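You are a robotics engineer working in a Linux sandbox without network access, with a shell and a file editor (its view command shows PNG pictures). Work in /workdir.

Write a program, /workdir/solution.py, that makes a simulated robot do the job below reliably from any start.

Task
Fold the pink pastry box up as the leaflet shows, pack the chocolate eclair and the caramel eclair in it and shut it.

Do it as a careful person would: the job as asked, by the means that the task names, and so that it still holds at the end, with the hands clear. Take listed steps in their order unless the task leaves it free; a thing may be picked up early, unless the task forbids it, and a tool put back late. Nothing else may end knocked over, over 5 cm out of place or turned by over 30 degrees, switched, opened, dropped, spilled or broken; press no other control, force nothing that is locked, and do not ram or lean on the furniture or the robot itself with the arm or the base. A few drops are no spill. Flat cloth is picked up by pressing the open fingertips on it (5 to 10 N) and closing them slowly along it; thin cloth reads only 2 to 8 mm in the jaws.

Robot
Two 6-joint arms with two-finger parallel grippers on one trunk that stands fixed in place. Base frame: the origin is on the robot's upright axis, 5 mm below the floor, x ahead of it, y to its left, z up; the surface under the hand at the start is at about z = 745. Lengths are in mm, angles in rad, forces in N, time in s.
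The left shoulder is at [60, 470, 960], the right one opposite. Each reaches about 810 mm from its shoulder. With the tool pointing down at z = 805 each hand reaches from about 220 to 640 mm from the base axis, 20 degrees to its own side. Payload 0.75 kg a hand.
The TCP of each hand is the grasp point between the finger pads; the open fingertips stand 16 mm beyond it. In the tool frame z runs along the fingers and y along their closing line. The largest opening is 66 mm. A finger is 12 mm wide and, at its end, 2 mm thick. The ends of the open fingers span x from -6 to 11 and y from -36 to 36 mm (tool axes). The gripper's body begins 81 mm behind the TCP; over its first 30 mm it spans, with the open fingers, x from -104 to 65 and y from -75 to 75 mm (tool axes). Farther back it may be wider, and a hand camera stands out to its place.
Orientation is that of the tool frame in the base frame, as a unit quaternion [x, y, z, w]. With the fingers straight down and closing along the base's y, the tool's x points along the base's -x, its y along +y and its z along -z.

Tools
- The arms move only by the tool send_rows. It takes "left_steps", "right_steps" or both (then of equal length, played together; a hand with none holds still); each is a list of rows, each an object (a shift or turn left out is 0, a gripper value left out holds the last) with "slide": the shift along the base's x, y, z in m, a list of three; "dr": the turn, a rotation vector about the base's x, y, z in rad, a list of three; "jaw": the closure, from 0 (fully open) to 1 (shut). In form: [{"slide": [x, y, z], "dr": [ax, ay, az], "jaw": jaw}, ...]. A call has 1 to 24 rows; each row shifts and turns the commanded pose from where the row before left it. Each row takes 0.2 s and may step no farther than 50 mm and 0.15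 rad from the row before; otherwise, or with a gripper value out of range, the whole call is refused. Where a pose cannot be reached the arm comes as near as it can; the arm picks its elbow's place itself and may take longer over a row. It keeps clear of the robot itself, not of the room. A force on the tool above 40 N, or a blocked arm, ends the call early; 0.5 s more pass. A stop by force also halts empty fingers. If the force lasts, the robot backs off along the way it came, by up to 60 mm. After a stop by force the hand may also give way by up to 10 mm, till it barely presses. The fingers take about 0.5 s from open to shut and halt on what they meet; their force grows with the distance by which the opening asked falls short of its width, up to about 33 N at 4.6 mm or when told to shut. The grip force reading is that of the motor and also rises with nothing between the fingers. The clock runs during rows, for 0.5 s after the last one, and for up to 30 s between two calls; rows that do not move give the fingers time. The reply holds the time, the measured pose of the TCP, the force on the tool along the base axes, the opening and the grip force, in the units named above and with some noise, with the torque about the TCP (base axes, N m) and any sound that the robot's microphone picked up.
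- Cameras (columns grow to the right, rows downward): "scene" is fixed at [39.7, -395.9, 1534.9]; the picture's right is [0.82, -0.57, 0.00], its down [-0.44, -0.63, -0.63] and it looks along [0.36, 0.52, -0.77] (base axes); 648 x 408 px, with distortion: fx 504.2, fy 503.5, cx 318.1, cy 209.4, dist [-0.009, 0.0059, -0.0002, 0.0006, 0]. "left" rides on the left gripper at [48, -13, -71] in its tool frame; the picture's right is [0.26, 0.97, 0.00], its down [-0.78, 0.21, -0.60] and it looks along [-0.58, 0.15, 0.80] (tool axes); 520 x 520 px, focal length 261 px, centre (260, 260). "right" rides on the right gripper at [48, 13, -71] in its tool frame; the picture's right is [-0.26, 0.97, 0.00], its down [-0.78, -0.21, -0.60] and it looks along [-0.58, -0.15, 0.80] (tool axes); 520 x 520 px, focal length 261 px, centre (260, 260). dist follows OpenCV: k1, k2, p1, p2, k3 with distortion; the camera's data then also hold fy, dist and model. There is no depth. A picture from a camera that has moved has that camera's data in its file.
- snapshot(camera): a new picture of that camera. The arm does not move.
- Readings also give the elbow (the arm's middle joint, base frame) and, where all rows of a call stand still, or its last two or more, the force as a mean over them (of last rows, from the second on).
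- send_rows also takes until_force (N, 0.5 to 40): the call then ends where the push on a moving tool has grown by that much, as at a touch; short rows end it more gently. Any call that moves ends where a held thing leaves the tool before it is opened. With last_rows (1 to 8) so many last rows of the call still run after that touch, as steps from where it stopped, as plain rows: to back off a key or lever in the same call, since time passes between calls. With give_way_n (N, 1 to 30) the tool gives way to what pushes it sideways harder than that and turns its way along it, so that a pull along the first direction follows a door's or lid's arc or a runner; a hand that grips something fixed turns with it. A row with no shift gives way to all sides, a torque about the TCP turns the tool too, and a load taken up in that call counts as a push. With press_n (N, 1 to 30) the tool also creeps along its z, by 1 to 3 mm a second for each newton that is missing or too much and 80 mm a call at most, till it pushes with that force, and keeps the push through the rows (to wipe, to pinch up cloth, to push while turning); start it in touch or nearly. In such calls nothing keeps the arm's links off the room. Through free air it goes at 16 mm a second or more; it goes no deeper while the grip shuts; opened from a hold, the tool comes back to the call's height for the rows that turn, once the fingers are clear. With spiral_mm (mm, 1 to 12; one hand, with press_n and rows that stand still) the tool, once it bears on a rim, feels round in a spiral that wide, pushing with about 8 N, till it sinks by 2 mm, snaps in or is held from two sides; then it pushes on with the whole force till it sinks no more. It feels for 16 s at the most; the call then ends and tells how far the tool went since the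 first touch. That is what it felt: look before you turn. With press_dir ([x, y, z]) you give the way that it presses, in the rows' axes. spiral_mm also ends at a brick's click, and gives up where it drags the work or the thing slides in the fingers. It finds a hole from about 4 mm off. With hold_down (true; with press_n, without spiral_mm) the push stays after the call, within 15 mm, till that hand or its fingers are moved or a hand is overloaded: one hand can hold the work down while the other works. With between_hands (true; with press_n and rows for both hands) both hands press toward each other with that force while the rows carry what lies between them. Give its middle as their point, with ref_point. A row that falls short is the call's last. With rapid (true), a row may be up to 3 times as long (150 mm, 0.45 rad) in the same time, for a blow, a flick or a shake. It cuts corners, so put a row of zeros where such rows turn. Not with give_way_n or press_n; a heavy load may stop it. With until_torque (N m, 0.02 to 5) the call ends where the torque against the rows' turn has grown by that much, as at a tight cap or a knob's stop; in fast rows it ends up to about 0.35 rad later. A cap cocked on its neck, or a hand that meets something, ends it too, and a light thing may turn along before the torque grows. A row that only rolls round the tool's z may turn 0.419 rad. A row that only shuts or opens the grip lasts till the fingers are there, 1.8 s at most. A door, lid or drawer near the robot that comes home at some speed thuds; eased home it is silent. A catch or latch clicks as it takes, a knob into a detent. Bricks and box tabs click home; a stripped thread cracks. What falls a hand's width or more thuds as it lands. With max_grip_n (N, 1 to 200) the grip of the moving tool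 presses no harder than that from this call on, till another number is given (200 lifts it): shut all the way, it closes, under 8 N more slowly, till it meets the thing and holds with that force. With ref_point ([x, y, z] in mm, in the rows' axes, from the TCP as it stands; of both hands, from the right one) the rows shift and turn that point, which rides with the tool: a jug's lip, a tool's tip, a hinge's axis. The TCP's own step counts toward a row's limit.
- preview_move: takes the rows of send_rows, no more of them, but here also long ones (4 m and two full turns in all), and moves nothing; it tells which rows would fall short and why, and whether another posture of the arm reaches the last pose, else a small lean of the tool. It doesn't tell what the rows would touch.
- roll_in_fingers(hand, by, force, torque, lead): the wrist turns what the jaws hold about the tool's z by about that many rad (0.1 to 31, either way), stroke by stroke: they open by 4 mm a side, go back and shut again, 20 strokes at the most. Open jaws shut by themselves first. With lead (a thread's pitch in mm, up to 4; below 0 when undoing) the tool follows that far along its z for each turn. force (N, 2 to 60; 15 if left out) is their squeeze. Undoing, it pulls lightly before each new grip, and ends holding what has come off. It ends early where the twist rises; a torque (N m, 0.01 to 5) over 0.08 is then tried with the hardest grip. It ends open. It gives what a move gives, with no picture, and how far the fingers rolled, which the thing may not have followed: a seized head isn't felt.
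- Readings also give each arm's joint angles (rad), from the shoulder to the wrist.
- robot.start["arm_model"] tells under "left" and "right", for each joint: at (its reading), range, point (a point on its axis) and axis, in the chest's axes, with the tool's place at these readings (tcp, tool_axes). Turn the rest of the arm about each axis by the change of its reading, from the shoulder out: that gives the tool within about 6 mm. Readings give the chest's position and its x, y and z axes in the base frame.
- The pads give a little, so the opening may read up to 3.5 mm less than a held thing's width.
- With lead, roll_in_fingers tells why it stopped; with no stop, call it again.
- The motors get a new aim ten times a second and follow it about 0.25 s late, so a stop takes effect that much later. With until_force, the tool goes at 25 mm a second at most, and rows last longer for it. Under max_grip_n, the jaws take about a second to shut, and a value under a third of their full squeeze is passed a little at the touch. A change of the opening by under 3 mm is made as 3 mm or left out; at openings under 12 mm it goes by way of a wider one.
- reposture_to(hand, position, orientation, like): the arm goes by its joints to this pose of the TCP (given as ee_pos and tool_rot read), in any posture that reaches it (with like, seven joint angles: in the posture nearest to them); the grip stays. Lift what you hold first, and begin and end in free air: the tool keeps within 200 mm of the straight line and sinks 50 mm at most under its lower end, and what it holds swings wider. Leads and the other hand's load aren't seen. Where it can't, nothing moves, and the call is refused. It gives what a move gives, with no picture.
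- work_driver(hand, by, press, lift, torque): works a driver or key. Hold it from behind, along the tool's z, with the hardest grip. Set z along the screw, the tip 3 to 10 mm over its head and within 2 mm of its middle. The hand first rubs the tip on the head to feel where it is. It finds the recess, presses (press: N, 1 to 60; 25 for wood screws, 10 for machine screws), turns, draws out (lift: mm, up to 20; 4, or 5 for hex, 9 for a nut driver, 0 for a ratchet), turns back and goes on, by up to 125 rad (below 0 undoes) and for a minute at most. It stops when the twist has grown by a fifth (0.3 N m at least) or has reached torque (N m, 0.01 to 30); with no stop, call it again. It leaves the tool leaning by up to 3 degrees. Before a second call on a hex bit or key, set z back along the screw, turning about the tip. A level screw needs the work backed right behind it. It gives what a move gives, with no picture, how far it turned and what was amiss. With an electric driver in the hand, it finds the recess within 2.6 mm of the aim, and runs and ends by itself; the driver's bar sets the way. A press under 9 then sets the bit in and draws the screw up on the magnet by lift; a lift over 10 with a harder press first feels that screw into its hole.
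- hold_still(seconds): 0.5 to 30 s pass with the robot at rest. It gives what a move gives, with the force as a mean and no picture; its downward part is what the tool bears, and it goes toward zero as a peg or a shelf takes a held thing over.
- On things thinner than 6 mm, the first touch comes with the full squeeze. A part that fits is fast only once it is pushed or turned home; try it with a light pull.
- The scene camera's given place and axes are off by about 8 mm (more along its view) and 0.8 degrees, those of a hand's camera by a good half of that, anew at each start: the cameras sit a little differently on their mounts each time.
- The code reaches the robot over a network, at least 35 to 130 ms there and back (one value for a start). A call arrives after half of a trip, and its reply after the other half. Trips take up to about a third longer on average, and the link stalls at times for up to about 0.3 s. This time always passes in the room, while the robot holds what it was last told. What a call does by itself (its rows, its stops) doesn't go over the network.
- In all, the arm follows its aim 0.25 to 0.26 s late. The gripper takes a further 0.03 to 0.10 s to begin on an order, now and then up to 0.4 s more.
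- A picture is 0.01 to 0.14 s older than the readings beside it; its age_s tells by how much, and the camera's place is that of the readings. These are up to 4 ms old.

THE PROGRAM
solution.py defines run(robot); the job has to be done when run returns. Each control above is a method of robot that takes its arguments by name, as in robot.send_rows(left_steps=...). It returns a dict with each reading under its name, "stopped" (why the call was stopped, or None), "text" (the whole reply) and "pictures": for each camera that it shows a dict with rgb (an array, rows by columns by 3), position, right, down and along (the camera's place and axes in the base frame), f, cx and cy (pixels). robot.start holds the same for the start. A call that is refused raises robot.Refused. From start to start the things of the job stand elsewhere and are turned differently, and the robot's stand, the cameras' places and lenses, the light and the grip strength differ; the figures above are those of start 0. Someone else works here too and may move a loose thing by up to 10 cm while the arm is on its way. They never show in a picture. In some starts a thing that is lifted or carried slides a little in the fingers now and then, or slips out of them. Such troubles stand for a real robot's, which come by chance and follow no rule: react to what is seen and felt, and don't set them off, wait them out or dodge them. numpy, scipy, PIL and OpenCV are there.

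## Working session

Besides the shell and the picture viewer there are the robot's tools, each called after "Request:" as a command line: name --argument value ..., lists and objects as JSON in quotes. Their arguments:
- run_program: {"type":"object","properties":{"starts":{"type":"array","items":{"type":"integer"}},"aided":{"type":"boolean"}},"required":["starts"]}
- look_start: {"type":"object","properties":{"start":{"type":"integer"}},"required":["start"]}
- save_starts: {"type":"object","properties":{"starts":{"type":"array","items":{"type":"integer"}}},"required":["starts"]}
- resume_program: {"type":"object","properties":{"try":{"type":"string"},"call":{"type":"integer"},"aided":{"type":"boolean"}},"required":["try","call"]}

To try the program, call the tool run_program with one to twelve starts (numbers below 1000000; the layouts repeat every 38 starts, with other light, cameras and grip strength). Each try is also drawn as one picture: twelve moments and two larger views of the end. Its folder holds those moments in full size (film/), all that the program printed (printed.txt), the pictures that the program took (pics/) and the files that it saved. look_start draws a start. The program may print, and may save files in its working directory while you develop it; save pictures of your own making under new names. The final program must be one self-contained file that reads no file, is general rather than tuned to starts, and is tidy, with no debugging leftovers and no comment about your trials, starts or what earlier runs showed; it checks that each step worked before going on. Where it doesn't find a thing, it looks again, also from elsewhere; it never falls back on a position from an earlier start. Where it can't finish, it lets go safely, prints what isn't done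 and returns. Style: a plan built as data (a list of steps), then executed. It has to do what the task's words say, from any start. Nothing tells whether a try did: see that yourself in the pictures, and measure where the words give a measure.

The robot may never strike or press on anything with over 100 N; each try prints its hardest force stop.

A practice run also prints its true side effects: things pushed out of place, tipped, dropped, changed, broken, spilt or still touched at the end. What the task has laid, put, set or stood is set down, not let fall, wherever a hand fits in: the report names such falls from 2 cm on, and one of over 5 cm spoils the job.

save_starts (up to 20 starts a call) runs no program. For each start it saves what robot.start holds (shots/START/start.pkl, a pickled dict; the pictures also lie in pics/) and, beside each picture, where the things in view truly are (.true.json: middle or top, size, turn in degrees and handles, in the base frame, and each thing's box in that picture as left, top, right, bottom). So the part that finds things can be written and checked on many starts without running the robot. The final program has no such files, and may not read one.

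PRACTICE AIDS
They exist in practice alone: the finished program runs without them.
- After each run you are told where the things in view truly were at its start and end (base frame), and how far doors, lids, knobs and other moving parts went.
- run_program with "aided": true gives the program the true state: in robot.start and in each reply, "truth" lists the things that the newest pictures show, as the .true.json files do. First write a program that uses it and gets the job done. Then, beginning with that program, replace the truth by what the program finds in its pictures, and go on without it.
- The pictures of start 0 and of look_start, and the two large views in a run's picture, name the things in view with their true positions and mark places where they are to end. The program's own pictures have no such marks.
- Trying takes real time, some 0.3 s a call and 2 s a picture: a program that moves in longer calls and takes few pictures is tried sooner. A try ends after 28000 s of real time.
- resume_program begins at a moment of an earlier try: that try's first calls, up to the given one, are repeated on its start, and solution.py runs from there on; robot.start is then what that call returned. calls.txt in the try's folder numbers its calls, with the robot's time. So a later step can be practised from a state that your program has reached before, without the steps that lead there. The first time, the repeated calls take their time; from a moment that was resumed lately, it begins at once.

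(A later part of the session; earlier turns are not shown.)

```bash
cd /workdir && cat src/a_kin.py src/b_shape.py src/b_tbox.py src/c_rig.py
```

```text
"""Fold the pastry box, pack both eclairs and shut it. Lengths are in mm, angles in rad unless named otherwise."""
import heapq
import re

import cv2
import numpy as np
from scipy.ndimage import map_coordinates
from scipy.optimize import least_squares
from scipy.spatial import ConvexHull
from scipy.spatial.transform import Rotation

# ---------------------------------------------------------------- geometry

HANDS = ("left", "right")
SIDE = {"left": 1, "right": -1}
OTHER = {"left": "right", "right": "left"}


def vec(*values):
    return np.array(values, float)


def unit(v):
    v = np.asarray(v, float)
    return v / np.linalg.norm(v, axis=-1, keepdims=True)


def rot(v):
    return cv2.Rodrigues(np.asarray(v, float))[0]


def rotvec(R):
    return Rotation.from_matrix(R).as_rotvec()


def rot_y(a):
    return rot((0, a, 0))


def rot_z(a):
    return rot((0, 0, a))


def pose(p=(0, 0, 0), R=np.eye(3)):
    T = np.eye(4)
    T[:3, :3], T[:3, 3] = R, p
    return T


def nudge(x):
    return pose(x[:3], rot(x[3:6]))


def inv(T):
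    return pose(-T[:3, :3].T @ T[:3, 3], T[:3, :3].T)


def apply(T, points):
    return np.asarray(points, float) @ T[:3, :3].T + T[:3, 3]


def difference(A, B):
    """Shift and turn that lead from pose B to pose A."""
    return np.r_[A[:3, 3] - B[:3, 3], rotvec(A[:3, :3] @ B[:3, :3].T)]


def blend(A, B, t):
    d = difference(B, A) * t
    return pose(A[:3, 3] + d[:3], rot(d[3:]) @ A[:3, :3])


def yaw_of(T):
    return np.arctan2(T[1, 0], T[0, 0])


def wrap(a):
    return (a + np.pi) % (2 * np.pi) - np.pi


def axes_from(z, x):
    z = unit(z)
    x = unit(np.asarray(x, float) - z * np.dot(x, z))
    return np.column_stack([x, np.cross(z, x), z])


# ---------------------------------------------------------------- arms

JOINT_LOW = vec(-3.054, -1.815, 0.035, -3.054, -1.832, -3.054)
JOINT_HIGH = vec(3.054, 1.2217, 3.106, 3.054, 2.199, 3.054)
UPPER_ARM, ELBOW_CRANK, FOREARM, WRIST_TO_TCP = 305.85, 0.19595, 300.0, 199.7
STRAIGHTEST = 0.4
SOFTNESS = vec(7, 4.2, 2.7, 12, 6, 20) / 1000
LOAD_FRICTION = vec(0, 1.25, 1.7, 0, 0, 0) / 1000
TIP = pose((3.2, 0, 16.3))
OPEN = 66.0


def shoulder(hand):
    return vec(60, 470 * SIDE[hand], 960)


def links(hand, q):
    """Elbow, wrist and TCP pose of the nominal arm."""
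    m = -SIDE[hand]
    waist = rot_z(m * q[0])
    elbow = shoulder(hand) + waist @ rot_y(q[1] + ELBOW_CRANK)[:, 2] * UPPER_ARM
    fore = waist @ rot_y(q[1] + q[2])
    wrist = elbow + fore[:, 2] * FOREARM
    R = fore @ rot_z(m * q[3]) @ rot_y(q[4]) @ rot_z(m * q[5])
    return elbow, wrist, pose(wrist + R[:, 2] * WRIST_TO_TCP, R)


def forward(hand, q):
    return links(hand, q)[2]


def inverse(hand, T):
    """Joint angles of the nominal arm for a TCP pose, or None beyond its reach."""
    m = -SIDE[hand]
    w = T[:3, 3] - T[:3, 2] * WRIST_TO_TCP - shoulder(hand)
    d = np.linalg.norm(w)
    if d >= UPPER_ARM + FOREARM:
        return None
    azimuth = np.arctan2(w[1], w[0])
    lean = np.arctan2(np.hypot(w[0], w[1]), w[2]) - np.arccos((UPPER_ARM**2 + d * d - FOREARM**2) / (2 * UPPER_ARM * d))
    bend = np.arccos((d * d - UPPER_ARM**2 - FOREARM**2) / (2 * UPPER_ARM * FOREARM))
    M = (rot_z(azimuth) @ rot_y(lean + bend)).T @ T[:3, :3]
    return vec(m * azimuth, lean - ELBOW_CRANK, bend + ELBOW_CRANK, m * np.arctan2(M[1, 2], M[0, 2]),
               np.arccos(np.clip(M[2, 2], -1, 1)), m * np.arctan2(M[2, 1], -M[2, 0]))


def joint_lines(hand, q):
    """A point on each joint's axis, and the axis."""
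    m = -SIDE[hand]
    elbow, wrist, T = links(hand, q)
    waist = rot_z(m * q[0])
    fore = waist @ rot_y(q[1] + q[2])
    points = np.array([shoulder(hand), shoulder(hand), elbow, wrist, wrist, wrist])
    return points, np.array([(0, 0, m), waist[:, 1], waist[:, 1], m * fore[:, 2],
                             (fore @ rot_z(m * q[3]))[:, 1], m * T[:3, 2]])


def weight_torques(hand, q):
    """Rough torques (N m) that the arm's own weight puts on its joints."""
    elbow, wrist, T = links(hand, q)
    points, axes = joint_lines(hand, q)
    torques = np.zeros(6)
    for newtons, centre, joints in ((7.8, 0.3 * points[0] + 0.7 * elbow, 2), (7.4, 0.45 * elbow + 0.55 * wrist, 3),
                                    (7.4, wrist + T[:3, :3] @ (-12, 0, 75), 6)):
        torques[:joints] += (np.cross(centre - points, (0, 0, -newtons)) * axes).sum(1)[:joints] / 1000
    return torques


def jacobian(hand, q):
    """Shift and turn of the fingertips for each joint's turn."""
    points, axes = joint_lines(hand, q)
    return np.hstack([np.cross(axes, (forward(hand, q) @ TIP)[:3, 3] - points), axes]).T


def nominal_mount(hand):
    s = SIDE[hand]
    return pose((49.3, -12 * s, -71.2), axes_from((-0.577, 0.1525 * s, 0.802), (0.256 * s, 0.967, 0)))


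class Arm:
    """One arm's calibration: it relates joint readings to where the fingertips truly are."""

    def __init__(self, hand):
        self.hand = hand
        self.offsets = np.zeros(6)
        self.base = np.eye(4)
        self.mount = nominal_mount(hand)
        self.friction = vec(2.7, 10, 2.5, 2.5, 4, 3) / 1000
        self.sag = vec(0, 3.25, 1.8, 10, 8, 0) / 1000
        self.bias = np.zeros(6)

    def tip(self, q):
        return self.base @ forward(self.hand, q + self.offsets) @ TIP

    def camera(self, q):
        return self.base @ forward(self.hand, q + self.offsets) @ self.mount

    def postures(self, tip, margin=0.04):
        """All joint readings that put the fingertips at a pose."""
        q = inverse(self.hand, inv(self.base) @ tip @ inv(TIP))
        if q is None or q[2] < STRAIGHTEST:
            return []
        both = [q - self.offsets, np.r_[q[:3], wrap(q[3] + np.pi), -q[4], wrap(q[5] + np.pi)] - self.offsets]
        return [q for q in both if (q > JOINT_LOW + margin).all() and (q < JOINT_HIGH - margin).all()]

    def follow(self, tip, last):
        """Joint readings close to the last ones for a pose. At limits and at a straight wrist the turn gives way."""
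        target = inv(self.base) @ tip
        weights = vec(10, 10, 10, 50, 50, 50)
        steady = vec(0.1, 0.1, 0.1, 5, 0.1, 0.1)
        low, high = np.maximum(JOINT_LOW + 0.04, (-9, -9, STRAIGHTEST, -9, -9, -9)), JOINT_HIGH - 0.04
        q = last.copy()
        for _ in range(12):
            J = jacobian(self.hand, q + self.offsets) * weights[:, None]
            miss = difference(target, forward(self.hand, q + self.offsets) @ TIP)
            over = q - np.clip(q, low, high)
            wall = 1e6 * (over != 0)
            step = np.linalg.solve(J.T @ J + np.diag(steady**2 + wall), J.T @ (miss * weights) - steady**2 * (q - last) - wall * over)
            q += step / max(1, np.abs(step).max() / 0.25)
            if np.abs(step).max() < 1e-3:
                break
        return q, difference(tip, self.tip(q))


# ---------------------------------------------------------------- clearances

def block(x, y, z):
    return np.array([(a, b, c) for a in x for b in y for c in z], float)


class Solid:
    """A convex part, given as its faces' planes and as points along its edges."""

    def __init__(self, corners, step=9.0):
        hull = ConvexHull(corners)
        self.corners = corners
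        self.planes = np.unique(hull.equations.round(4), axis=0)
        edges = {tuple(sorted((face[i - 1], face[i]))) for face in hull.simplices for i in range(3)}
        self.points = np.unique(np.vstack([
            np.linspace(corners[a], corners[b], 2 + int(np.linalg.norm(corners[a] - corners[b]) / step)) for a, b in edges]), axis=0)

    def distance(self, points):
        return (points @ self.planes[:, :3].T + self.planes[:, 3]).max(-1)


FINGER = np.vstack([block((-5, 5), (0, 2), (0,)), block((-23, 15), (5, 22), (-50,)),
                    block((-30, 27), (6, 26), (-65,)), block((-22, 18), (6, 26), (-92,))])
FINGERS = {side: Solid(FINGER * (1, side, 1), 5.0) for side in (-1, 1)}
HAND_BODY = {hand: [Solid(block(*extent), 14.0) for extent in (
    ((-20, 20), (-76, 76), (-120, -92)), ((18, 63), (-12 * SIDE[hand] - 13, -12 * SIDE[hand] + 13), (-113, -87)),
    ((-117, -58), (-31, 31), (-155, -107)), ((-60, 20), (-22, 22), (-160, -105)), ((-32, 32), (-32, 32), (-240, -150)))]
    for hand in HANDS}
STAND = Solid(block((-250, 175), (-605, 605), (795, 837)), 2000)


def hand_parts(hand, T, gap):
    """The fingers and then the body of a hand, each with its pose."""
    return ([(FINGERS[side], T @ pose((0, side * gap / 2, 0))) for side in (-1, 1)]
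            + [(solid, T) for solid in HAND_BODY[hand]])


def points_of(parts):
    return np.vstack([apply(T, solid.points) for solid, T in parts])


def distance_to(parts, points):
    return np.min([solid.distance(apply(inv(T), points)) for solid, T in parts], axis=0)


def hands_apart(a, b):
    return min(distance_to(a, points_of(b)).min(), distance_to(b, points_of(a)).min())


# ---------------------------------------------------------------- the box
# Box frame: the origin is under the floor's middle, x runs to the right, y toward the lid and z up.

CARD = 3.0


class Panel:
    """A convex piece of the blank, given as it lies flat, and the crease that joins it to its parent."""

    def __init__(self, parent, crease, outline):
        self.parent = parent
        self.outline = np.array(outline, float)
        self.pivot = vec(*crease, CARD / 2)
        self.axis = np.cross(unit((*crease, 0)), (0, 0, 1)) if parent else None
        self.solid = Solid(np.vstack([np.c_[self.outline, np.full(len(outline), z)] for z in (0, CARD)]))
        low, high = self.outline.min(0), self.outline.max(0)
        grid = block(np.arange(low[0] + 4, high[0], 9), np.arange(low[1] + 4, high[1], 9), (CARD / 2,))
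        rim = np.vstack([np.linspace(a, b, 2 + int(np.linalg.norm(a - b) / 5)) for a, b in zip(self.outline, np.roll(self.outline, 1, 0))])
        self.points = np.vstack([grid[self.solid.distance(grid) < 0], np.c_[rim, np.full(len(rim), CARD / 2)]])


def mirrored(half):
    return half + [(-x, y) for x, y in reversed(half)]


PANELS = {
    "floor": Panel(None, (0, 0), mirrored([(83.2, -51.5), (83.2, 51.5)])),
    "front": Panel("floor", (0, -51.5), mirrored([(80, -106.5), (80, -51.5)])),
    "back": Panel("floor", (0, 51.5), mirrored([(80, 51.5), (80, 106.5)])),
    "lid": Panel("back", (0, 106.5), mirrored([(71.9, 106.5), (71.9, 206.1)])),
    "flap": Panel("lid", (0, 206.1), mirrored([(67.3, 206.1), (67.2, 233.7), (65.4, 241.4), (60.8, 248), (54.5, 252.4), (46.5, 254.5)])),
}
PANELS.update({
    f"{hand} {name}": Panel(parent.format(hand), vec(-SIDE[hand] * crease, 0), np.array(outline) * (-SIDE[hand], 1))
    for hand in HANDS for name, parent, crease, outline in (
        ("front ear", "front", 80, [(80, -104.5), (102, -103.1), (127.3, -88.7), (127.3, -58.9), (122.4, -54.6), (80, -55)]),
        ("back ear", "back", 80, [(80, 55), (122.4, 54.6), (127.3, 58.9), (127.3, 88.7), (102, 103.1), (80, 104.5)]),
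        ("outer", "floor", 83.2, [(83.2, -53), (138.3, -53), (138.3, 53), (83.2, 53)]),
        ("top", "{} outer", 138.3, [(138.3, -49), (145.1, -48.7), (145.1, 48.7), (138.3, 49)]),
        ("inner", "{} top", 145.1, [(145.1, -48.7), (198.1, -46), (198.1, 46), (145.1, 48.7)]),
        ("wing", "lid", 71.9, [(71.9, 108.8), (83.6, 112.1), (94.1, 119), (106.5, 132.7), (117.8, 151.3), (117.7, 183.4), (71.9, 199.5)]))})


def folded(angles):
    """Each panel's pose in the box frame, for crease angles in degrees."""
    frames = {"floor": np.eye(4)}
    for name, panel in PANELS.items():
        if panel.parent:
            R = rot(panel.axis * np.radians(angles.get(name, 0)))
            frames[name] = frames[panel.parent] @ pose(panel.pivot - R @ panel.pivot, R)
    return frames


def box_points(place, angles):
    return np.vstack([apply(place @ T, PANELS[name].points) for name, T in folded(angles).items()])


# ---------------------------------------------------------------- motion

LEVERS = vec(500, 500, 450, 200, 220, 120)
WEIGHTS = vec(1, 1, 1, 100, 100, 100)
GIVE = 0.3
DETOURS = vec((0, 0, 50), (0, 0, 120), (0, 70, 20), (-40, 70, 90), (-40, 150, 60), (0, 120, 200))


class Failure(Exception):
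    """A step could not be done."""


def ramp(values, count):
    """So many even steps through a list of vectors, leaving out the first."""
    at = np.linspace(0, len(values) - 1, count + 1)[1:]
    return np.column_stack([np.interp(at, range(len(values)), column) for column in np.transpose(values)])


class Rig:
    """Moves the fingertips of both hands along true poses, making up for the joints' friction."""

    def __init__(self, robot):
        self.robot = robot
        self.reply = robot.start
        self.arms = {hand: Arm(hand) for hand in HANDS}
        self.aim = {hand: self.joints(hand) for hand in HANDS}
        self.command = {hand: forward(hand, self.aim[hand]) for hand in HANDS}
        self.drag = {hand: np.zeros(6) for hand in HANDS}
        self.force = {hand: np.zeros(3) for hand in HANDS}
        self.adrift = set(HANDS)
        self.sounds = []

    def note(self, reply):
        self.reply = reply
        self.sounds += [str(value) for key, value in reply.items() if "sound" in key or "heard" in key]

    def joints(self, hand):
        listed = np.delete(self.reply[hand + "_joint angles"], 2)
        read = pose(self.reply[hand + "_ee_pos"], Rotation.from_quat(self.reply[hand + "_tool_rot"]).as_matrix())
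        points, axes = joint_lines(hand, listed)
        weights = vec(1, 1, 1, 100, 100, 100)
        J = np.hstack([np.cross(axes, read[:3, 3] - points), axes]).T * weights[:, None]
        miss = difference(read, forward(hand, listed)) * weights
        return listed + np.linalg.solve(J.T @ J + 900 * np.eye(6), J.T @ miss)

    def tip(self, hand):
        return self.arms[hand].tip(self.joints(hand))

    def goal(self, hand):
        return self.arms[hand].tip(self.aim[hand])

    def gap(self, hand):
        return self.reply[hand + "_finger_gap"]

    def resting_command(self, hand):
        q = self.joints(hand)
        return forward(hand, q - 0.75 * self.arms[hand].sag * weight_torques(hand, q))

    def anchor(self, hand):
        """Gives the arm an absolute command, so that the rows that follow start from a known pose."""
        q, T = self.joints(hand), self.resting_command(hand)
        self.note(self.robot.reposture_to(hand=hand, position=T[:3, 3].tolist(), like=np.insert(q, 2, 0).tolist(),
                                          orientation=Rotation.from_matrix(T[:3, :3]).as_quat().tolist()))
        self.aim[hand], self.command[hand], self.drag[hand] = q, T, np.zeros(6)
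        self.adrift.discard(hand)

    def row(self, hand, q, force):
        arm = self.arms[hand]
        J = jacobian(hand, q) * WEIGHTS[:, None]
        loaded = q + SOFTNESS * (force @ J[:3]) / 1000
        change = q - self.aim[hand] + np.linalg.solve(J.T @ J + 25 * np.eye(6), GIVE * (force - self.force[hand]) @ J[:3])
        if self.force[hand][2] == force[2] < -5 and np.abs(q - self.aim[hand]).max() < 1e-4:
            change[1] = 0
        self.drag[hand], self.force[hand] = np.clip(self.drag[hand] + change / 0.001, -1, 1), force
        weight = weight_torques(hand, q)
        T = forward(hand, loaded + (arm.friction + LOAD_FRICTION * np.abs(weight)) * self.drag[hand] - arm.sag * weight + arm.bias)
        step = difference(T, self.command[hand])
        step /= max(1, np.linalg.norm(step[:3]) / 49, np.linalg.norm(step[3:]) / 0.148)
        old = self.command[hand]
        self.aim[hand], self.command[hand] = q, pose(old[:3, 3] + step[:3], rot(step[3:]) @ old[:3, :3])
        return {"slide": (step[:3] / 1000).tolist(), "dr": step[3:].tolist()}

    def play(self, paths, gaps=None, forces=None, **options):
        """Plays one joint vector a row for each hand; gaps holds each hand's opening, one for all rows or one a row."""
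        count = max(len(path) for path in paths.values())
        paths = {hand: paths.get(hand, [self.aim[hand]]) for hand in HANDS}
        pushes = {hand: ramp([self.force[hand], *np.atleast_2d((forces or {}).get(hand, self.force[hand]))], count) for hand in HANDS}
        first = 0
        while first < count:
            steps = {}
            for hand, path in paths.items():
                rows = steps[hand + "_steps"] = []
                for i in range(first, min(first + 24, count)):
                    rows.append(self.row(hand, path[min(i, len(path) - 1)], pushes[hand][i]))
                    if gaps and gaps.get(hand) is not None:
                        gap = np.atleast_1d(gaps[hand])
                        rows[-1]["jaw"] = float(np.clip(1 - gap[min(i, len(gap) - 1)] / OPEN, 0, 1))
            self.note(self.robot.send_rows(**steps, **options))
            first += self.rows_done()

    def rows_done(self):
        """How many rows of the last call count as played. Card that slips out of the jaws doesn't end a move."""
        why = self.reply["stopped"]
        if why:
            self.command = {hand: self.resting_command(hand) for hand in HANDS}
            self.adrift = set(HANDS)
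            row = re.search(r"row (\d+)", why)
            if "left the tool" in why and row:
                return max(1, int(row.group(1)))
            self.aim = {hand: self.joints(hand) for hand in HANDS}
            raise Failure(why)
        if any("out of reach" in key for key in self.reply):
            raise Failure("a move fell short")
        return 24

    def line(self, hand, poses, speed, count=None):
        """Joint vectors along straight lines through the poses, at a speed in mm a second."""
        poses = [self.goal(hand)] + list(poses)
        lengths = [difference(b, a) for a, b in zip(poses, poses[1:])]
        turn = min(0.12, 0.04 + speed / 1000)
        marks = np.cumsum([0] + [max(np.linalg.norm(d[:3]) / (0.2 * speed), np.linalg.norm(d[3:]) / turn, 1e-6) for d in lengths])
        path = []
        for s in np.linspace(0, marks[-1], (count or int(np.ceil(marks[-1]))) + 1)[1:]:
            k = min(np.searchsorted(marks, s), len(marks) - 1)
            T = blend(poses[k - 1], poses[k], (s - marks[k - 1]) / (marks[k] - marks[k - 1]))
            q, miss = self.arms[hand].follow(T, path[-1] if path else self.aim[hand])
            path.append(q)
            if np.linalg.norm(miss[:3]) > 2 or np.linalg.norm(miss[3:]) > 0.3:
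                raise Failure(f"the {hand} hand cannot reach {T[:3, 3].round()}")
        return path

    def move(self, targets, speed=100, gaps=None, forces=None, rows=1):
        """Moves each hand through its poses; they start and arrive together."""
        count = max(rows, *(len(self.line(hand, poses, speed)) for hand, poses in targets.items()))
        self.play({hand: self.line(hand, poses, speed, count) for hand, poses in targets.items()}, gaps, forces)

    def swing(self, hand, postures, gap):
        """Moves an arm by its joints through the given joint vectors."""
        path = [self.aim[hand]]
        for q in postures:
            poses = [forward(hand, p) for p in np.linspace(path[-1], q, 13)]
            steps = np.array([difference(b, a) for a, b in zip(poses, poses[1:])]) * 12
            count = max(1, np.linalg.norm(steps[:, :3], axis=1).max() / 30, np.linalg.norm(steps[:, 3:], axis=1).max() / 0.135,
                        np.abs(q - path[-1]).max() / 0.2)
            path += [*np.linspace(path[-1], q, int(np.ceil(count)) + 1)[1:], q]
        self.play({hand: path[1:]}, {hand: gap})

    def wait(self, rows=2, gaps=None, **options):
        self.play({hand: [self.aim[hand]] * rows for hand in (gaps or HANDS)}, gaps, **options)

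    def clearance(self, hand, q, gap, obstacles, table):
        """How far a hand and its forearm stay from obstacle points, from the table and from the robot's stand."""
        parts = hand_parts(hand, self.arms[hand].tip(q), gap)
        own = points_of(parts)
        elbow, wrist, _ = links(hand, q)
        along = np.clip((obstacles - elbow) @ (wrist - elbow) / FOREARM**2, 0, 1)
        forearm = np.linalg.norm(obstacles - elbow - along[:, None] * (wrist - elbow), axis=1).min() - 35
        return min(distance_to(parts, obstacles).min(), forearm, STAND.distance(own).min(), own[:, 2].min() - table)

    def travel(self, hand, tip, gap, obstacles, table):
        """Takes a hand to a pose by the shortest clear way through a few raised or withdrawn postures."""
        if hand in self.adrift:
            self.anchor(hand)
        arm, other, start = self.arms[hand], OTHER[hand], self.aim[hand]
        ends = arm.postures(tip)
        if not ends:
            raise Failure(f"the {hand} hand cannot reach {tip[:3, 3].round()}")
        end = min(ends, key=lambda q: q[3]**2 + 0.5 * q[5]**2)
        obstacles = np.vstack([obstacles, points_of(hand_parts(other, self.goal(other), self.gap(other)))])
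        widest = max(gap, self.gap(hand))
        tight = [(arm.tip(q)[:3, 3], self.clearance(hand, q, widest, obstacles, table)) for q in (start, end)]

        def free(a, b):
            for q in np.linspace(a, b, 3 + int(np.abs((b - a) * LEVERS).max() / 12))[1:]:
                needed = min(15, *(room - 1.5 + 0.1 * np.linalg.norm(arm.tip(q)[:3, 3] - p) for p, room in tight))
                if self.clearance(hand, q, widest, obstacles, table) < needed:
                    return False
            return True

        nodes = [start, end]
        for q in np.linspace(start, end, 3):
            T = arm.tip(q)
            for shift in [-50 * T[:3, 2], *(DETOURS * (1, SIDE[hand], 1))]:
                nodes.append(np.clip(arm.follow(pose(shift) @ T, q)[0], JOINT_LOW + 0.04, JOINT_HIGH - 0.04))
        apart = np.linalg.norm((np.array(nodes)[:, None] - nodes) * LEVERS, axis=2) + 30
        routes, reached = [(0, 0, [0])], set()
        while routes:
            _, length, route = heapq.heappop(routes)
            if route[-1] in reached or len(route) > 1 and not free(nodes[route[-2]], nodes[route[-1]]):
                continue
            if route[-1] == 1:
                return self.swing(hand, [nodes[i] for i in route[1:]], gap)
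            reached.add(route[-1])
            for i in set(range(len(nodes))) - reached:
                heapq.heappush(routes, (length + apart[route[-1], i] + apart[i, 1], length + apart[route[-1], i], route + [i]))
        raise Failure(f"the {hand} hand finds no clear way to {tip[:3, 3].round()}")
```

```bash
cd /workdir && cat dev.py && cat solution.py && cat fake.py
```

```text
# dev helpers: loads the source parts, adds truth printing
import glob,pickle,sys,os,time
for _f in sorted(glob.glob('/workdir/src/*.py')): exec(compile(open(_f).read(),_f,'exec'))
np.set_printoptions(suppress=True,linewidth=200,precision=2)
deg=np.radians
SHORT={'front wall':'F','back wall':'B','lid':'lid','tuck flap':'flap'}
for _n in('left','right'): SHORT.update({_n+' front ear':_n[0]+'fe',_n+' back ear':_n[0]+'be',_n+' outer wall':_n[0]+'o',_n+' wall top':_n[0]+'t',_n+' inner wall':_n[0]+'i',_n+' lid wing':_n[0]+'w'})
def tangles(r): return {SHORT[t['name'][16:]]:t['now'] for t in r.get('truth') or [] if t['name'][16:] in SHORT}
def tbox(r):
    for t in r.get('truth') or []:
        if t['name']=='pink pastry box': return t
SEEN={}
class Dev:
    def __init__(s,robot,st=None):
        if st is None:
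            ids=pickle.load(open('/workdir/ids.pkl','rb')); st=min(ids,key=lambda k:np.abs(ids[k]-np.r_[robot.start['left_ee_pos'],robot.start['right_ee_pos']]).sum())
        s.st=st
        sys.stdout=open('out.txt','w',buffering=1)
        s.rig=Rig(robot); cal=pickle.load(open('/workdir/cal.pkl','rb')); s.B=cal[st]; s.log=[]
        for h in HANDS: vars(s.rig.arms[h]).update(cal[st,h])
    def resume(s,run):
        g=s.rig; C=pickle.load(open(f'/workdir/runs/{run}/calls.pkl','rb')); c=min(C,key=lambda c:abs(c[0]['time_s']-g.reply.get('time_s',1e9)))
        g.adrift=set(); g.reply=c[0]; g.command,g.aim,g.drag=map(dict,c[1:4])
        for e in C:
            if e[0]['time_s']<=c[0]['time_s']: ANG.update(e[5] if len(e)>5 else tnames(e[0]))
        if len(c)>4: g.force=dict(c[4])
        if hasattr(g.robot,'T'): g.robot.T=dict(g.command); g.robot.q=dict(g.aim)
        s.rebox()
    def show(s,tag='',hands=HANDS):
        g=s.rig; r=g.reply; o=f"{tag} t={r['time_s']:.0f}"
        for h in ([hands] if isinstance(hands,str) else hands):
            p=(inv(s.B)@g.tip(h))[:3,3]; e=p-(inv(s.B)@g.goal(h))[:3,3]
            o+=f" {h[0]}{p.round(1)} e{e.round(1)} F{(s.B[:3,:3].T@r[h+'_ft_force']).round(0)} g{g.gap(h):.0f}"
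        b=tbox(r)
        if b:
            v=np.r_[b['centre'],b['yaw'],b['tilt']]
            if np.abs(v-SEEN.get('box',0)).max()>1.5: SEEN['box']=v; o+=f" box{apply(inv(s.B),b['centre']).round(0)} {b['yaw']:.0f}/{b['tilt']:.0f}"
        for k,v in sorted(tangles(r).items()):
            if abs(v-SEEN.get(k,0))>2: SEEN[k]=v; o+=f' {k}={v:.0f}'
        print(' '.join(o.split()).replace('. ',' ').replace('.]',']').replace('[ ','['),*g.sounds); g.sounds=[]
    def snap(s,*cams):
        for c in cams or ('scene',):
            r=s.rig.robot.snapshot(camera=c); s.log.append((c,r['pictures'][c],{k:v for k,v in s.rig.reply.items() if k!='pictures'},r.get('truth')))
    def save(s): pickle.dump(s.log,open('log.pkl','wb')); pickle.dump(CALLS,open('calls.pkl','wb'))
    def T(s,p,R): return s.B@pose(p,R)
    def go(s,h,P,R,speed=60,gap=None,tag=None,F=(0,0,0),rows=1,counter=.6):
        P=np.atleast_2d(P); Rs=R if isinstance(R,list) else [R]*len(P); g=s.rig
        F=np.atleast_2d(F)@s.B[:3,:3].T; tg={h:[s.T(p,r) for p,r in zip(P,Rs)]}; fs={h:F}; o=OTHER[h]
        if g.force[o][2]<-8 and (np.abs(F[:,:2]).max()>0 or np.abs(g.force[o][:2]).max()>0):
            tg[o]=[g.goal(o)]; fs[o]=np.c_[-counter*F[:,:2],np.full(len(F),g.force[o][2])]
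        g.move(tg,speed,{h:gap},fs,rows)
        if tag is not None: s.show(tag,h)
    def swing(s,h,p,R,gap=None):
        s.rig.travel(h,s.T(p,R),s.rig.gap(h) if gap is None else gap,box_points(s.B,ANG),s.B[2,3])
    def hold(s,h,x,y,R,P=16,z=None,gap=0,on=3):
        z=on-points_of(hand_parts(h,pose(R=R),gap)[:2])[:,2].min()
        s.swing(h,(x,y,z+15),R,gap); s.go(h,(x,y,z),R,40); s.go(h,(x,y,z),R,F=(0,0,-P),rows=3,tag='hold')
    def unhold(s,h,up=20):
        T=inv(s.B)@s.rig.goal(h); s.go(h,T[:3,3],T[:3,:3],rows=2); s.go(h,T[:3,3]+(0,0,up),T[:3,:3])
    def rebox(s):
        b=tbox(s.rig.reply)
        if b: s.B=pose([*b['centre'][:2],s.B[2,3]],rot_z(deg(b['yaw'])))
_play=Rig.play
def play(g,paths,gaps=None,forces=None,**kw):
    n=max(map(len,paths.values())); c=[]
    for i in sorted({*range(0,n,2),n-1}):
        P={}
        for h in HANDS:
            gp=np.atleast_1d(g.gap(h) if (gaps or {}).get(h) is None else gaps[h])
            P[h]=hand_parts(h,g.arms[h].tip(paths[h][min(i,len(paths[h])-1)] if h in paths else g.aim[h]),gp[min(i,len(gp)-1)])
        body=np.vstack([points_of(P[h][2:]) for h in HANDS])
        c.append((hands_apart(*P.values()),STAND.distance(body).min(),body[:,2].min()-getattr(g,'ztab',735)))
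    c=np.min(c,0)
    if c.min()<6: print('  CLEAR hands/stand/table',c.round(0))
    _play(g,paths,gaps,forces,**kw)
Rig.play=play
_note=Rig.note
CALLS=[]; ANG={}
def tnames(r): return {t['name'][16:].replace(' wall top',' top').replace(' wall','').replace('lid wing','wing').replace('tuck ',''):t['now'] for t in r.get('truth') or [] if t['name'][16:] in SHORT}
def note(g,r):
    _note(g,r); ANG.update(tnames(r)); CALLS.append(({k:v for k,v in r.items() if k not in('pictures','text')},dict(g.command),dict(g.aim),dict(g.drag),dict(g.force),dict(ANG)))
    for k,v in r.items():
        if not k.startswith(('left_','right_','chest')) and 'allow a turn' not in k and k not in('stopped','text','time_s','truth','pictures','arm_model'): print('  REPLY',k,':',v)
Rig.note=note
def tool(az,tilt,x):
    "fingers point along azimuth az (deg, box frame), tilted from the vertical; x = rough direction of the camera side"
    return axes_from((np.cos(deg(az))*np.sin(deg(tilt)),np.sin(deg(az))*np.sin(deg(tilt)),-np.cos(deg(tilt))),x)

def fin(p,R,back,gap):
    "tip position that puts the finger lying toward `back` at p"
    y=R[:,1]*np.sign(R[:,1]@back); return np.asarray(p,float)-y*gap/2

FACE={n:p.points for n,p in PANELS.items()}
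def boxclear(h,T,gap,angles,skip=(),fingers=True):
    P=hand_parts(h,T,gap)[0 if fingers else 2:]
    out={n:distance_to(P,apply(F,FACE[n])).min()-1.5 for n,F in folded(angles).items() if n not in skip}
    n=min(out,key=out.get); return round(float(out[n]),1),n
def otool(az,tilt,roll): return tool(az,max(tilt,1e-3),(-np.cos(deg(az)),-np.sin(deg(az)),-.3))@rot_z(deg(roll))

def snug(h,name,ang,xy,R,gap,side):
    "tip position with the finger `side` (0: both) at flat point xy of the panel, just touching its outer face"
    F=folded(ang)[name]; n=F[:3,2]; p=apply(F,(*xy,0))-R[:,1]*side*gap/2; card=apply(F,PANELS[name].points-(0,0,1.5))
    lo,hi=-3,40
    for _ in range(9):
        m=(lo+hi)/2; P=[x for x,sd in zip(hand_parts(h,pose(p-n*m,R),gap),(-1,1)) if side in(0,sd)]
        q=apply(inv(F),points_of(P)); q[:,2]=np.minimum(q[:,2],1.5)
        if min(distance_to(P,card).min(),PANELS[name].solid.distance(q).min())<0: lo=m
        else: hi=m
    return p-n*hi,n
def sweep(d,h,name,keys,Ft,side=0,speed=40,step=10,split=3,extra=lambda a:{},Fx=0,skip=()):
    "keys: (angle, xy, R, gap)"
    out=[]
    for (a0,x0,R0,g0),(a1,x1,R1,g1) in zip(keys,keys[1:]):
        for t in np.linspace(0,1,1+int(np.ceil(abs(a1-a0)/step)))[1:]:
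            a=a0+(a1-a0)*t; R=blend(pose(R=R0),pose(R=R1),t)[:3,:3]; gp=g0+(g1-g0)*t; ang={**ANG,name:a,**extra(a)}
            p,n=snug(h,name,ang,np.array(x0)*(1-t)+np.array(x1)*t,R,gp,side); out.append((a,p,R,gp,n*Ft+vec(Fx,0,0)))
            c=boxclear(h,pose(p,R),gp,ang,(name,*skip))
            if c[0]<1: print('  CLEAR box',round(a),c)
    for I in np.array_split(range(len(out)),split):
        A,P,Rs,G,F=zip(*[out[i] for i in I]); n=len(d.rig.line(h,[d.T(p,R) for p,R in zip(P,Rs)],speed))
        d.go(h,P,list(Rs),speed,np.interp(np.linspace(0,len(G)-1,n),range(len(G)),G),f'{name} {A[-1]:.0f}',F)
def here(d,h): T=inv(d.B)@d.rig.goal(h); return T[:3,3],T[:3,:3]
def rel(d,h,dp,**k): p,R=here(d,h); d.go(h,p+dp,R,**k)
def assume(d,**k):
    if hasattr(d.rig.robot,'T'): ANG.update({n.replace('_',' '):v for n,v in k.items()})
import sys; sys.path.insert(0,'/workdir')
from prims import *
def run(robot):
  d=Dev(robot); g=d.rig; L,Rt='left','right'
  try:
    d.swing(Rt,(200,0,150),tool(160,35,(0,-1,0)),0)
    back(d,(385,50,-90)); front(d)
    ear(d,Rt,'back'); ear(d,Rt,'front'); d.rebox()
    pinch(d,Rt,24); letgo(d,L); d.rebox()
    ear(d,L,'front'); ear(d,L,'back'); nudge_back(d,L); side(d,L); letgo(d,Rt); g.wait(20); d.show('alone'); d.snap('scene',L,Rt)
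  finally: d.save()
# dry run of solution.py on an ideal robot
import sys,pickle,runpy
from dev import *
class Fake:
    class Refused(Exception): pass
    def __init__(s,start):
        s.start=start; s.q={h:np.delete(start[h+'_joint angles'],2) for h in HANDS}; s.r=dict(start); s.T={h:pose(start[h+'_ee_pos'],Rotation.from_quat(start[h+'_tool_rot']).as_matrix()) for h in HANDS}
    def out(s):
        for h in HANDS: T=forward(h,s.q[h]); s.r.update({h+'_ee_pos':T[:3,3],h+'_tool_rot':Rotation.from_matrix(T[:3,:3]).as_quat(),h+'_joint angles':np.insert(s.q[h],2,0)})
        return dict(s.r)
    def send_rows(s,**k):
        for h in HANDS:
            for r in k.get(h+'_steps',[]):
                s.T[h]=pose(s.T[h][:3,3]+1000*np.array(r['slide']),rot(r['dr'])@s.T[h][:3,:3])
                a=Arm(h); c=a.follow(s.T[h]@TIP,s.q[h])[0]; c=a.follow(s.T[h]@TIP,c)[0]; c=c+a.sag*weight_torques(h,c); fr=a.friction+LOAD_FRICTION*np.abs(weight_torques(h,c)); s.q[h]=np.clip(s.q[h],c-fr,c+fr)
                if 'jaw' in r: s.r[h+'_finger_gap']=66*(1-r['jaw'])
        s.r['time_s']+=.5+.2*len(k.get('left_steps') or k['right_steps']); return s.out()
    def reposture_to(s,**k): return s.out()
    def hold_still(s,seconds): s.r["time_s"]+=seconds; return s.out()
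    def snapshot(s,camera): return {'pictures':s.start['pictures']}
import os; os.makedirs('/tmp/f',exist_ok=True); st=pickle.load(open(f'shots/{sys.argv[1]}/start.pkl','rb')); st['time_s']=float(sys.argv[2]) if len(sys.argv)>2 else 0.; os.chdir('/tmp/f')
try: runpy.run_path('/workdir/solution.py')['run'](Fake(st))
finally:
    sys.stdout=sys.__stdout__; L=open('out.txt').read().split('\n'); print(*[a+' before '+b[:18] for a,b in zip(L,L[1:]) if 'CLEAR' in a][:25],sep='\n'); print('last:',L[-2][:100])
```

```bash
cd /workdir && cat prims.py
```

```text
import sys; sys.path.insert(0,'/workdir')
from dev import *
Z=vec(0,0,1)
def pry(d,h,c,o,L,N,top,G=66,Ft=2.5,xd=(0,-1,0),side=0,tilt=12,again=False):
    "c: point on crease, o: outward direction"
    o=vec(*o,0); c=vec(*c,0); R=tool(np.degrees(np.arctan2(-o[1],-o[0])),tilt,xd); f=lambda r,z:fin(c+o*r+Z*z,R,o,G); side=np.zeros(3)+side
    if not again: d.swing(h,f(L+8,20),R,G)
    d.go(h,f(L+7,7),R)
    d.go(h,f(L+5,0),R,30,F=(0,0,-2)); z0=(inv(d.B)@d.rig.tip(h))[2,3]-f(0,0)[2]
    d.go(h,f(L,z0),R,10,F=-N*o-2*Z+side,tag=f'push z0={z0:.1f}')
    for A,v in((np.degrees(vec(2,4,6,8)/L),10),(np.arange(np.degrees(12/L),top+1,4),40)):
        if not len(A): break
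        rad=[o*np.cos(a)+Z*np.sin(a) for a in deg(A)]; tan=[Z*np.cos(a)-o*np.sin(a) for a in deg(A)]
        d.go(h,[f(0,z0)+L*r for r in rad],R,v,F=[-N*r+Ft*t*min(1,.3+a/20)+side for r,t,a in zip(rad,tan,A)],tag=f'a{A[-1]:.0f}')
    d.go(h,f(L+8,1+L*rad[-1][2]*.6),R,30,rows=3,tag='off')
def slide(d,h,x,y,yaw,at=(-40,0),P=12):
    R=tool(0,10,(-1,0,0)); d.swing(h,(*at,40),R,66); d.snap(h); d.hold(h,*at,R,P,gap=66)
    d.B=pose((x,y,d.B[2,3]),rot_z(deg(yaw))); d.go(h,(*at,4),R,50,F=(0,0,-P),tag='slid'); d.unhold(h,40); d.show('',h); d.rebox()
def ear(d,h,e,top=150,wait=15):
    s=-SIDE[h]; n=f'{h} {e} ear'; xy=(s*114,-84 if e=='front' else 84)
    R=tool(90+90*s,42,(s,.5,-1)) if e=='front' else tool(90+68*s,48,(0,1,0))
    p,nn=snug(h,n,{**ANG,n:-3},xy,R,0,0); d.swing(h,p-6*nn-30*R[:,2],R,0); d.go(h,p-6*nn,R)
    sweep(d,h,n,[(0,xy,R,0),(top,xy,R,0)],1.5,speed=60,step=15,split=2)
    d.rig.wait(wait)
    sweep(d,h,n,[(top,xy,R,0),(60,xy,R,0)],0,speed=80,step=15,split=1); assume(d,**{n:82})
    rel(d,h,-35*R[:,2],tag='out')
def pinch(d,h,x,z=32,P=7):
    s=-SIDE[h]; R=tool(90+90*s,45,(-s,0,1)); p=vec(s*x,-51.5,z)
    d.swing(h,p+(0,0,45),R,24); d.go(h,p,R); d.go(h,p,R,gap=0,rows=5); d.go(h,p,R,F=(0,0,-P),rows=2,tag='pinched')
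def letgo(d,h):
    rel(d,h,(0,0,0),rows=1); rel(d,h,(0,0,0),gap=24,rows=3); rel(d,h,(0,0,45),tag='let go')
def nudge_back(d,h,to=97):
    s=-SIDE[h]; R=tool(90+90*s,60,(0,-1,0)); n=h+' wing'
    P=[apply(folded({**ANG,'back':a})[n],(s*105,168,-4)) for a in np.linspace(ANG['back']-8,to,6)]
    d.swing(h,P[0]-40*R[:,2],R,0); d.go(h,P[0],R); d.go(h,P[1:],R,tag='nudged'); d.go(h,P[3:5][::-1],R); assume(d,back=80); rel(d,h,-45*R[:,2],tag='out')
def side(d,h,y=-15):
    s=-SIDE[h]
    pry(d,h,(s*144,-28),(s,0),54.1,8,0,Ft=2.3); pry(d,h,(s*144,-28),(s,0),53,7,60,Ft=2.3,tilt=25,again=True); assume(d,**{h+' inner':30})
    way=lambda *a,**k:sideway(d,h,y,*a,**k)
    way([(1,210,45,35,50,0,0)],speed=100,rows=4); way([(1,205,10,55,50,0,0)],speed=100); way([(1,165,5,55,50,0,0)],'under')
    def arc(a,t,G,f=38):
        a,b=deg(a),deg(a+f); return 1,83.2+62*np.cos(a)+20*np.cos(b)+2*np.sin(b),1.5+62*np.sin(a)+20*np.sin(b)-2*np.cos(b),t,G,-2*np.sin(b),2*np.cos(b)
    way([arc(a,55,50) for a in(0,15,30)],'o30'); way([arc(a,55,50) for a in(45,60)],'o60'); way([arc(a,55,50) for a in(75,90)],'o90')
    way([(1,56,77,50,40,-1,-3)],'p65'); way([(1,50,77,35,0,-1,-2.5)],rows=3); way([(-1,44,77,10,0,-1,-2.5)],'p72'); way([(-1,44,77,10,60,-1,-2.5)],'opened',rows=6)
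    way([(-1,40,60,10,56,0,-2.5)],'p95'); way([(-1,45,42,8,46,1,-2.5)],'p120'); way([(-1,56,27,4,33,1.5,-2)],'p145'); way([(-1,74,20,2,12,0,0)],'p170')
    rel(d,h,(0,0,0),gap=0,rows=4,tag='shut'); rel(d,h,(0,0,0),F=(0,0,-12),rows=3,tag='down'); rel(d,h,(0,0,0),rows=2)
    rel(d,h,(0,0,0),gap=30,rows=4,tag='open'); rel(d,h,(0,-15,60),tag='up')
    R=here(d,h)[1]; d.go(h,(s*80,-5,75),R,gap=0,rows=4); d.go(h,(s*80,-5,62),R,30); d.go(h,(s*80,-5,60),R,F=(0,0,-8),rows=2,tag='ridge8'); d.go(h,(s*80,-5,60),R,F=(0,0,-20),rows=3,tag='ridge20'); rel(d,h,(0,0,0),rows=2); rel(d,h,(0,-10,30),tag='up')
def sideway(d,h,y,W,tag=None,speed=50,rows=1):
    s=-SIDE[h]
    Rs=[rot((deg(np.interp(u,[90,150],[22,0])),0,0))@tool(90+90*s,t,(0,-1,0)) for f,u,z,t,G,*_ in W]; P=[fin((s*u,y,z),R,(f*s,0,0),G) for (f,u,z,t,G,*_),R in zip(W,Rs)]
    n=max(rows,len(d.rig.line(h,[d.T(p,R) for p,R in zip(P,Rs)],speed))); G=ramp([[d.rig.gap(h)]]+[[w[4]] for w in W],n)[:,0]
    d.go(h,P,Rs,speed,G,tag,[(s*w[5],0,w[6]) for w in W],rows=n)
def back(d,place):
    g=d.rig; L,Rt='left','right'
    d.swing(L,(-140,160,60),tool(0,12,(0,-1,0)),66)
    d.hold(Rt,45,155,tool(150,42,(1,-1,0))); d.rebox(); d.snap(L)
    pry(d,L,(-71.9,165),(-1,0),45.8,9,45,Ft=3); assume(d,left_wing=18)
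    G=44; R0=tool(0,55,(0,1,0)); sd=np.sign(R0[2,1]); f=lambda p,R:np.array(p)+R[:,1]*sd*G/2
    d.swing(L,f((-140,168,22),R0),R0,G)
    d.unhold(Rt); d.hold(Rt,30,-10,tool(150,48,(1,-1,0))); d.rebox()
    d.go(L,[f((-128,168,3),R0),f((-85,168,3),R0)],R0,tag='under')
    d.go(L,f((-62,168,10),R0),R0,30,F=(1,0,1),tag='in')
    RR=lambda a:rot((deg(a),0,0))@tool(-np.interp(a,[0,90],[0,22]),np.interp(a,[0,70],[55,90]),(0,1,0))
    at=lambda a,off=0,x=-52,r=120:vec(x,51.5+r*np.cos(deg(a))+off*np.sin(deg(a)),1.5+r*np.sin(deg(a))-off*np.cos(deg(a)))
    A=np.arange(10,101,10); d.go(L,[f(at(a,2),RR(a)) for a in A],[RR(a) for a in A],60,F=[(0,-2*np.sin(a),2*np.cos(a)) for a in deg(A)],tag='b100')
    d.go(L,at(100),RR(100),gap=np.linspace(G,0,7)[1:],rows=6,tag='pinch'); assume(d,back=100,left_wing=5)
    d.unhold(Rt,15); rel(d,Rt,(130,-20,50),speed=120)
    rel(d,L,(0,0,2)); d.B=pose((*place[:2],d.B[2,3]),rot_z(deg(place[2]))); d.go(L,at(100)+(0,0,2),RR(100),tag='carried')
    d.go(L,at(100),RR(100),F=(0,0,-5),rows=2); A=np.arange(110,141,10); d.go(L,[at(a) for a in A],[RR(a) for a in A],60,F=[(0,-1.5,-4)]*4,tag='b140'); assume(d,back=140)
    R=tool(180,45,(0,1,0)); d.swing(Rt,at(140,25,35,80),R,0); d.go(Rt,at(140,5,35,80),R,F=(0,-1,-2),tag='over')
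    rel(d,L,(0,0,0),gap=24,rows=3); rel(d,L,-95*RR(140)[:,2],speed=100,tag='out')
    A=(150,160,168); d.go(Rt,[at(a,5,35,80) for a in A],R,F=(0,0,-3),tag='flat'); g.wait(24); d.show('held',Rt)
    A=np.arange(160,84,-15); d.go(Rt,[at(a,5,35,80) for a in A],[tool(np.interp(a,[85,160],[215,180]),np.interp(a,[85,160],[65,45]),(0,1,0)) for a in A],80,tag='eased'); assume(d,back=92)
    rel(d,Rt,(110,0,10),speed=120,tag='out'); d.rebox()
def front(d):
    g=d.rig; L,Rt='left','right'
    d.hold(Rt,30,-15,otool(178,41,-90),P=16); d.rebox()
    pry(d,L,(-80,-72),(-1,0),47.3,7,40,Ft=1.5,side=(0,1,0)); assume(d,left_front_ear=18); d.rebox()
    G=40; R0=tool(0,55,(0,-1,0)); sd=np.sign(R0[2,1]); f=lambda p,R,G=G:np.array(p)+R[:,1]*sd*G/2
    d.go(L,f((-140,-88,20),R0),R0,100,gap=G)
    d.go(L,[f((-132,-88,3),R0),f((-92,-88,3),R0)],R0,tag='under')
    d.go(L,[f((-84,-88,7),R0),f((-66,-88,9),R0)],R0,30,F=(2,0,3),tag='in')
    A=np.arange(20,91,10); Rs=[tool(0,np.interp(a,[10,90],[55,45]),(0,-1,0))@rot_z(-deg(np.interp(a,[10,90],[0,90]))) for a in A]
    d.go(L,[f((-62,-51.5-r*np.cos(a)-1.5*np.sin(a),1.5+r*np.sin(a)-1.5*np.cos(a)),R) for a,R,r in zip(deg(A),Rs,np.interp(A,[20,90],[38,33]))],Rs,50,F=[(0,4*np.sin(a),4*np.cos(a)) for a in deg(A)],tag=f'f{A[-1]}')
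    d.go(L,(-62,-51.5,34.5),Rs[-1],gap=np.linspace(G,0,7)[1:],rows=6,F=[(0,4,0),(0,4,0),(0,0,0)],tag='pinch')
    rel(d,L,(0,0,0),F=(0,0,-6),rows=3,tag='press'); assume(d,front=88)
    d.unhold(Rt,30); d.rebox()
```

View /workdir/start0/pics/000_scene.png

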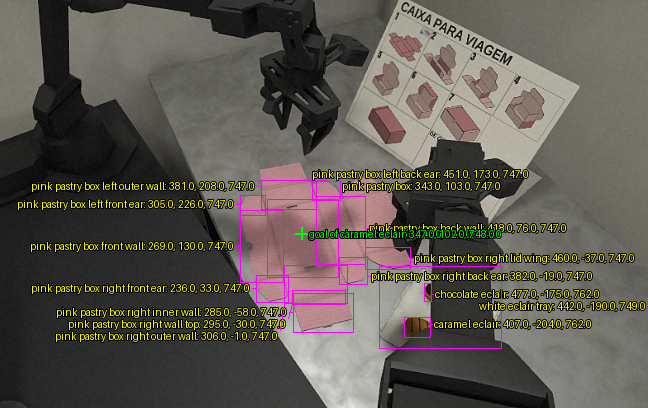

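```bash
cd /workdir && ls runs v && cat jq.py exp_back.py && python3 fake.py 36 2>&1 | tail -8
```

```text
runs:
003_start0
004_start0
005_start4
006_start36
006_start4
006_start7
007_start4
008_start4
009_start36
010_start36
010_start4
010_start7
011_start36
012_start36
013_start36
014_start36
015_start36
016_start36
017_start36
018_start36
018_start4
018_start7
019_start36
020_start36
021_start36
022_start36
023_start36
024_start36
025_start36
026_start36
027_start36
028_start36
029_start36
030_start36
031_start36
032_start36

v:
a.png
b.png
mean.png
sc0.png
sc1.png
sc2.png
sc3.png
from dev import *
def jq(h,p,R,places=((380,40,-90),(380,110,-90))):
    o=''
    for x,y,a in places:
        q=inverse(h,pose((x,y,740),rot_z(deg(a)))@pose(p,R)@inv(TIP)); o+=f" {None if q is None else q.round(1)}"
    return o
if __name__=='__main__':
  for h in HANDS:
    s=-SIDE[h]
    for xd in (1,-1):
      for u,z,t in((215,20,55),(215,20,45),(175,7,12),(85,104,40),(35,58,22),(80,16,2)): print(h,xd,u,z,t,jq(h,(s*u,-8,z),tool(90+90*s,t,(0,xd,0))))
import sys; sys.path.insert(0,'/workdir')
from prims import *
def run(robot):
  d=Dev(robot); g=d.rig; L,Rt='left','right'
  try:
    for h in HANDS: g.anchor(h)
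    d.swing(Rt,(200,0,150),tool(160,35,(0,-1,0)),0)
    slide(d,L,380,50,{36:-90,4:-80,7:-100}[d.st])
    d.swing(L,(-140,160,60),tool(0,12,(0,-1,0)),66)
    Rr=tool(150,42,(1,-1,0)); d.swing(Rt,(45,155,50),Rr,0); d.hold(Rt,45,155,Rr,z=6); d.rebox(); d.snap(L)
    pry(d,L,(-71.9,165),(-1,0),45.8,10,45,Ft=3)
    G=50; R0=tool(0,57,(0,-1,0)); f=lambda p,R:np.array(p)+R[:,1]*np.sign(R0[2,1])*G/2
    d.go(L,f((-140,165,20),R0),R0,100,gap=G)
    d.unhold(Rt); Rr=tool(140,50,(1,-1,0)); d.hold(Rt,65,-22,Rr,z=7); d.rebox()
    d.go(L,f((-128,165,3),R0),R0); d.go(L,f((-85,165,3),R0),R0,tag='under')
    d.go(L,f((-62,165,10),R0),R0,30,F=(1,0,1),tag='in')
    for A in np.array_split(np.arange(10,141,10),5):
        Rs=[rot((deg(np.interp(a,[0,90,140],[0,75,100])),0,0))@tool(0,np.interp(a,[0,60],[57,88]),(0,-1,0)) for a in A]
        d.go(L,[f((-55,51.5+115*np.cos(a)+3*np.sin(a),1.5+115*np.sin(a)-3*np.cos(a)),R) for a,R in zip(deg(A),Rs)],Rs,50,F=[(0,-2*np.sin(a),2*np.cos(a)) for a in deg(A)],tag=f'b{A[-1]}')
    g.wait(40); d.show('held'); d.snap('scene')
    for A in np.array_split(np.arange(130,60,-10),2):
        Rs=[rot((deg(np.interp(a,[0,90,140],[0,75,100])),0,0))@tool(0,np.interp(a,[0,60],[57,88]),(0,-1,0)) for a in A]
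        d.go(L,[f((-55,51.5+115*np.cos(a)+3*np.sin(a),1.5+115*np.sin(a)-3*np.cos(a)),R) for a,R in zip(deg(A),Rs)],Rs,50,tag=f'b{A[-1]}')
    T=inv(d.B)@g.goal(L); d.go(L,T[:3,3]+(-90,0,0),T[:3,:3],tag='out'); d.snap('scene')
  finally: d.save()
  File "/workdir/src/c_rig.py", line 136, in move
    count = max(rows, *(len(self.line(hand, poses, speed)) for hand, poses in targets.items()))
  File "/workdir/src/c_rig.py", line 136, in <genexpr>
    count = max(rows, *(len(self.line(hand, poses, speed)) for hand, poses in targets.items()))
                            ~~~~~~~~~^^^^^^^^^^^^^^^^^^^^
  File "/workdir/src/c_rig.py", line 131, in line
    raise Failure(f"the {hand} hand cannot reach {T[:3, 3].round()}")
dev.Failure: the left hand cannot reach [362. 102. 828.]
```

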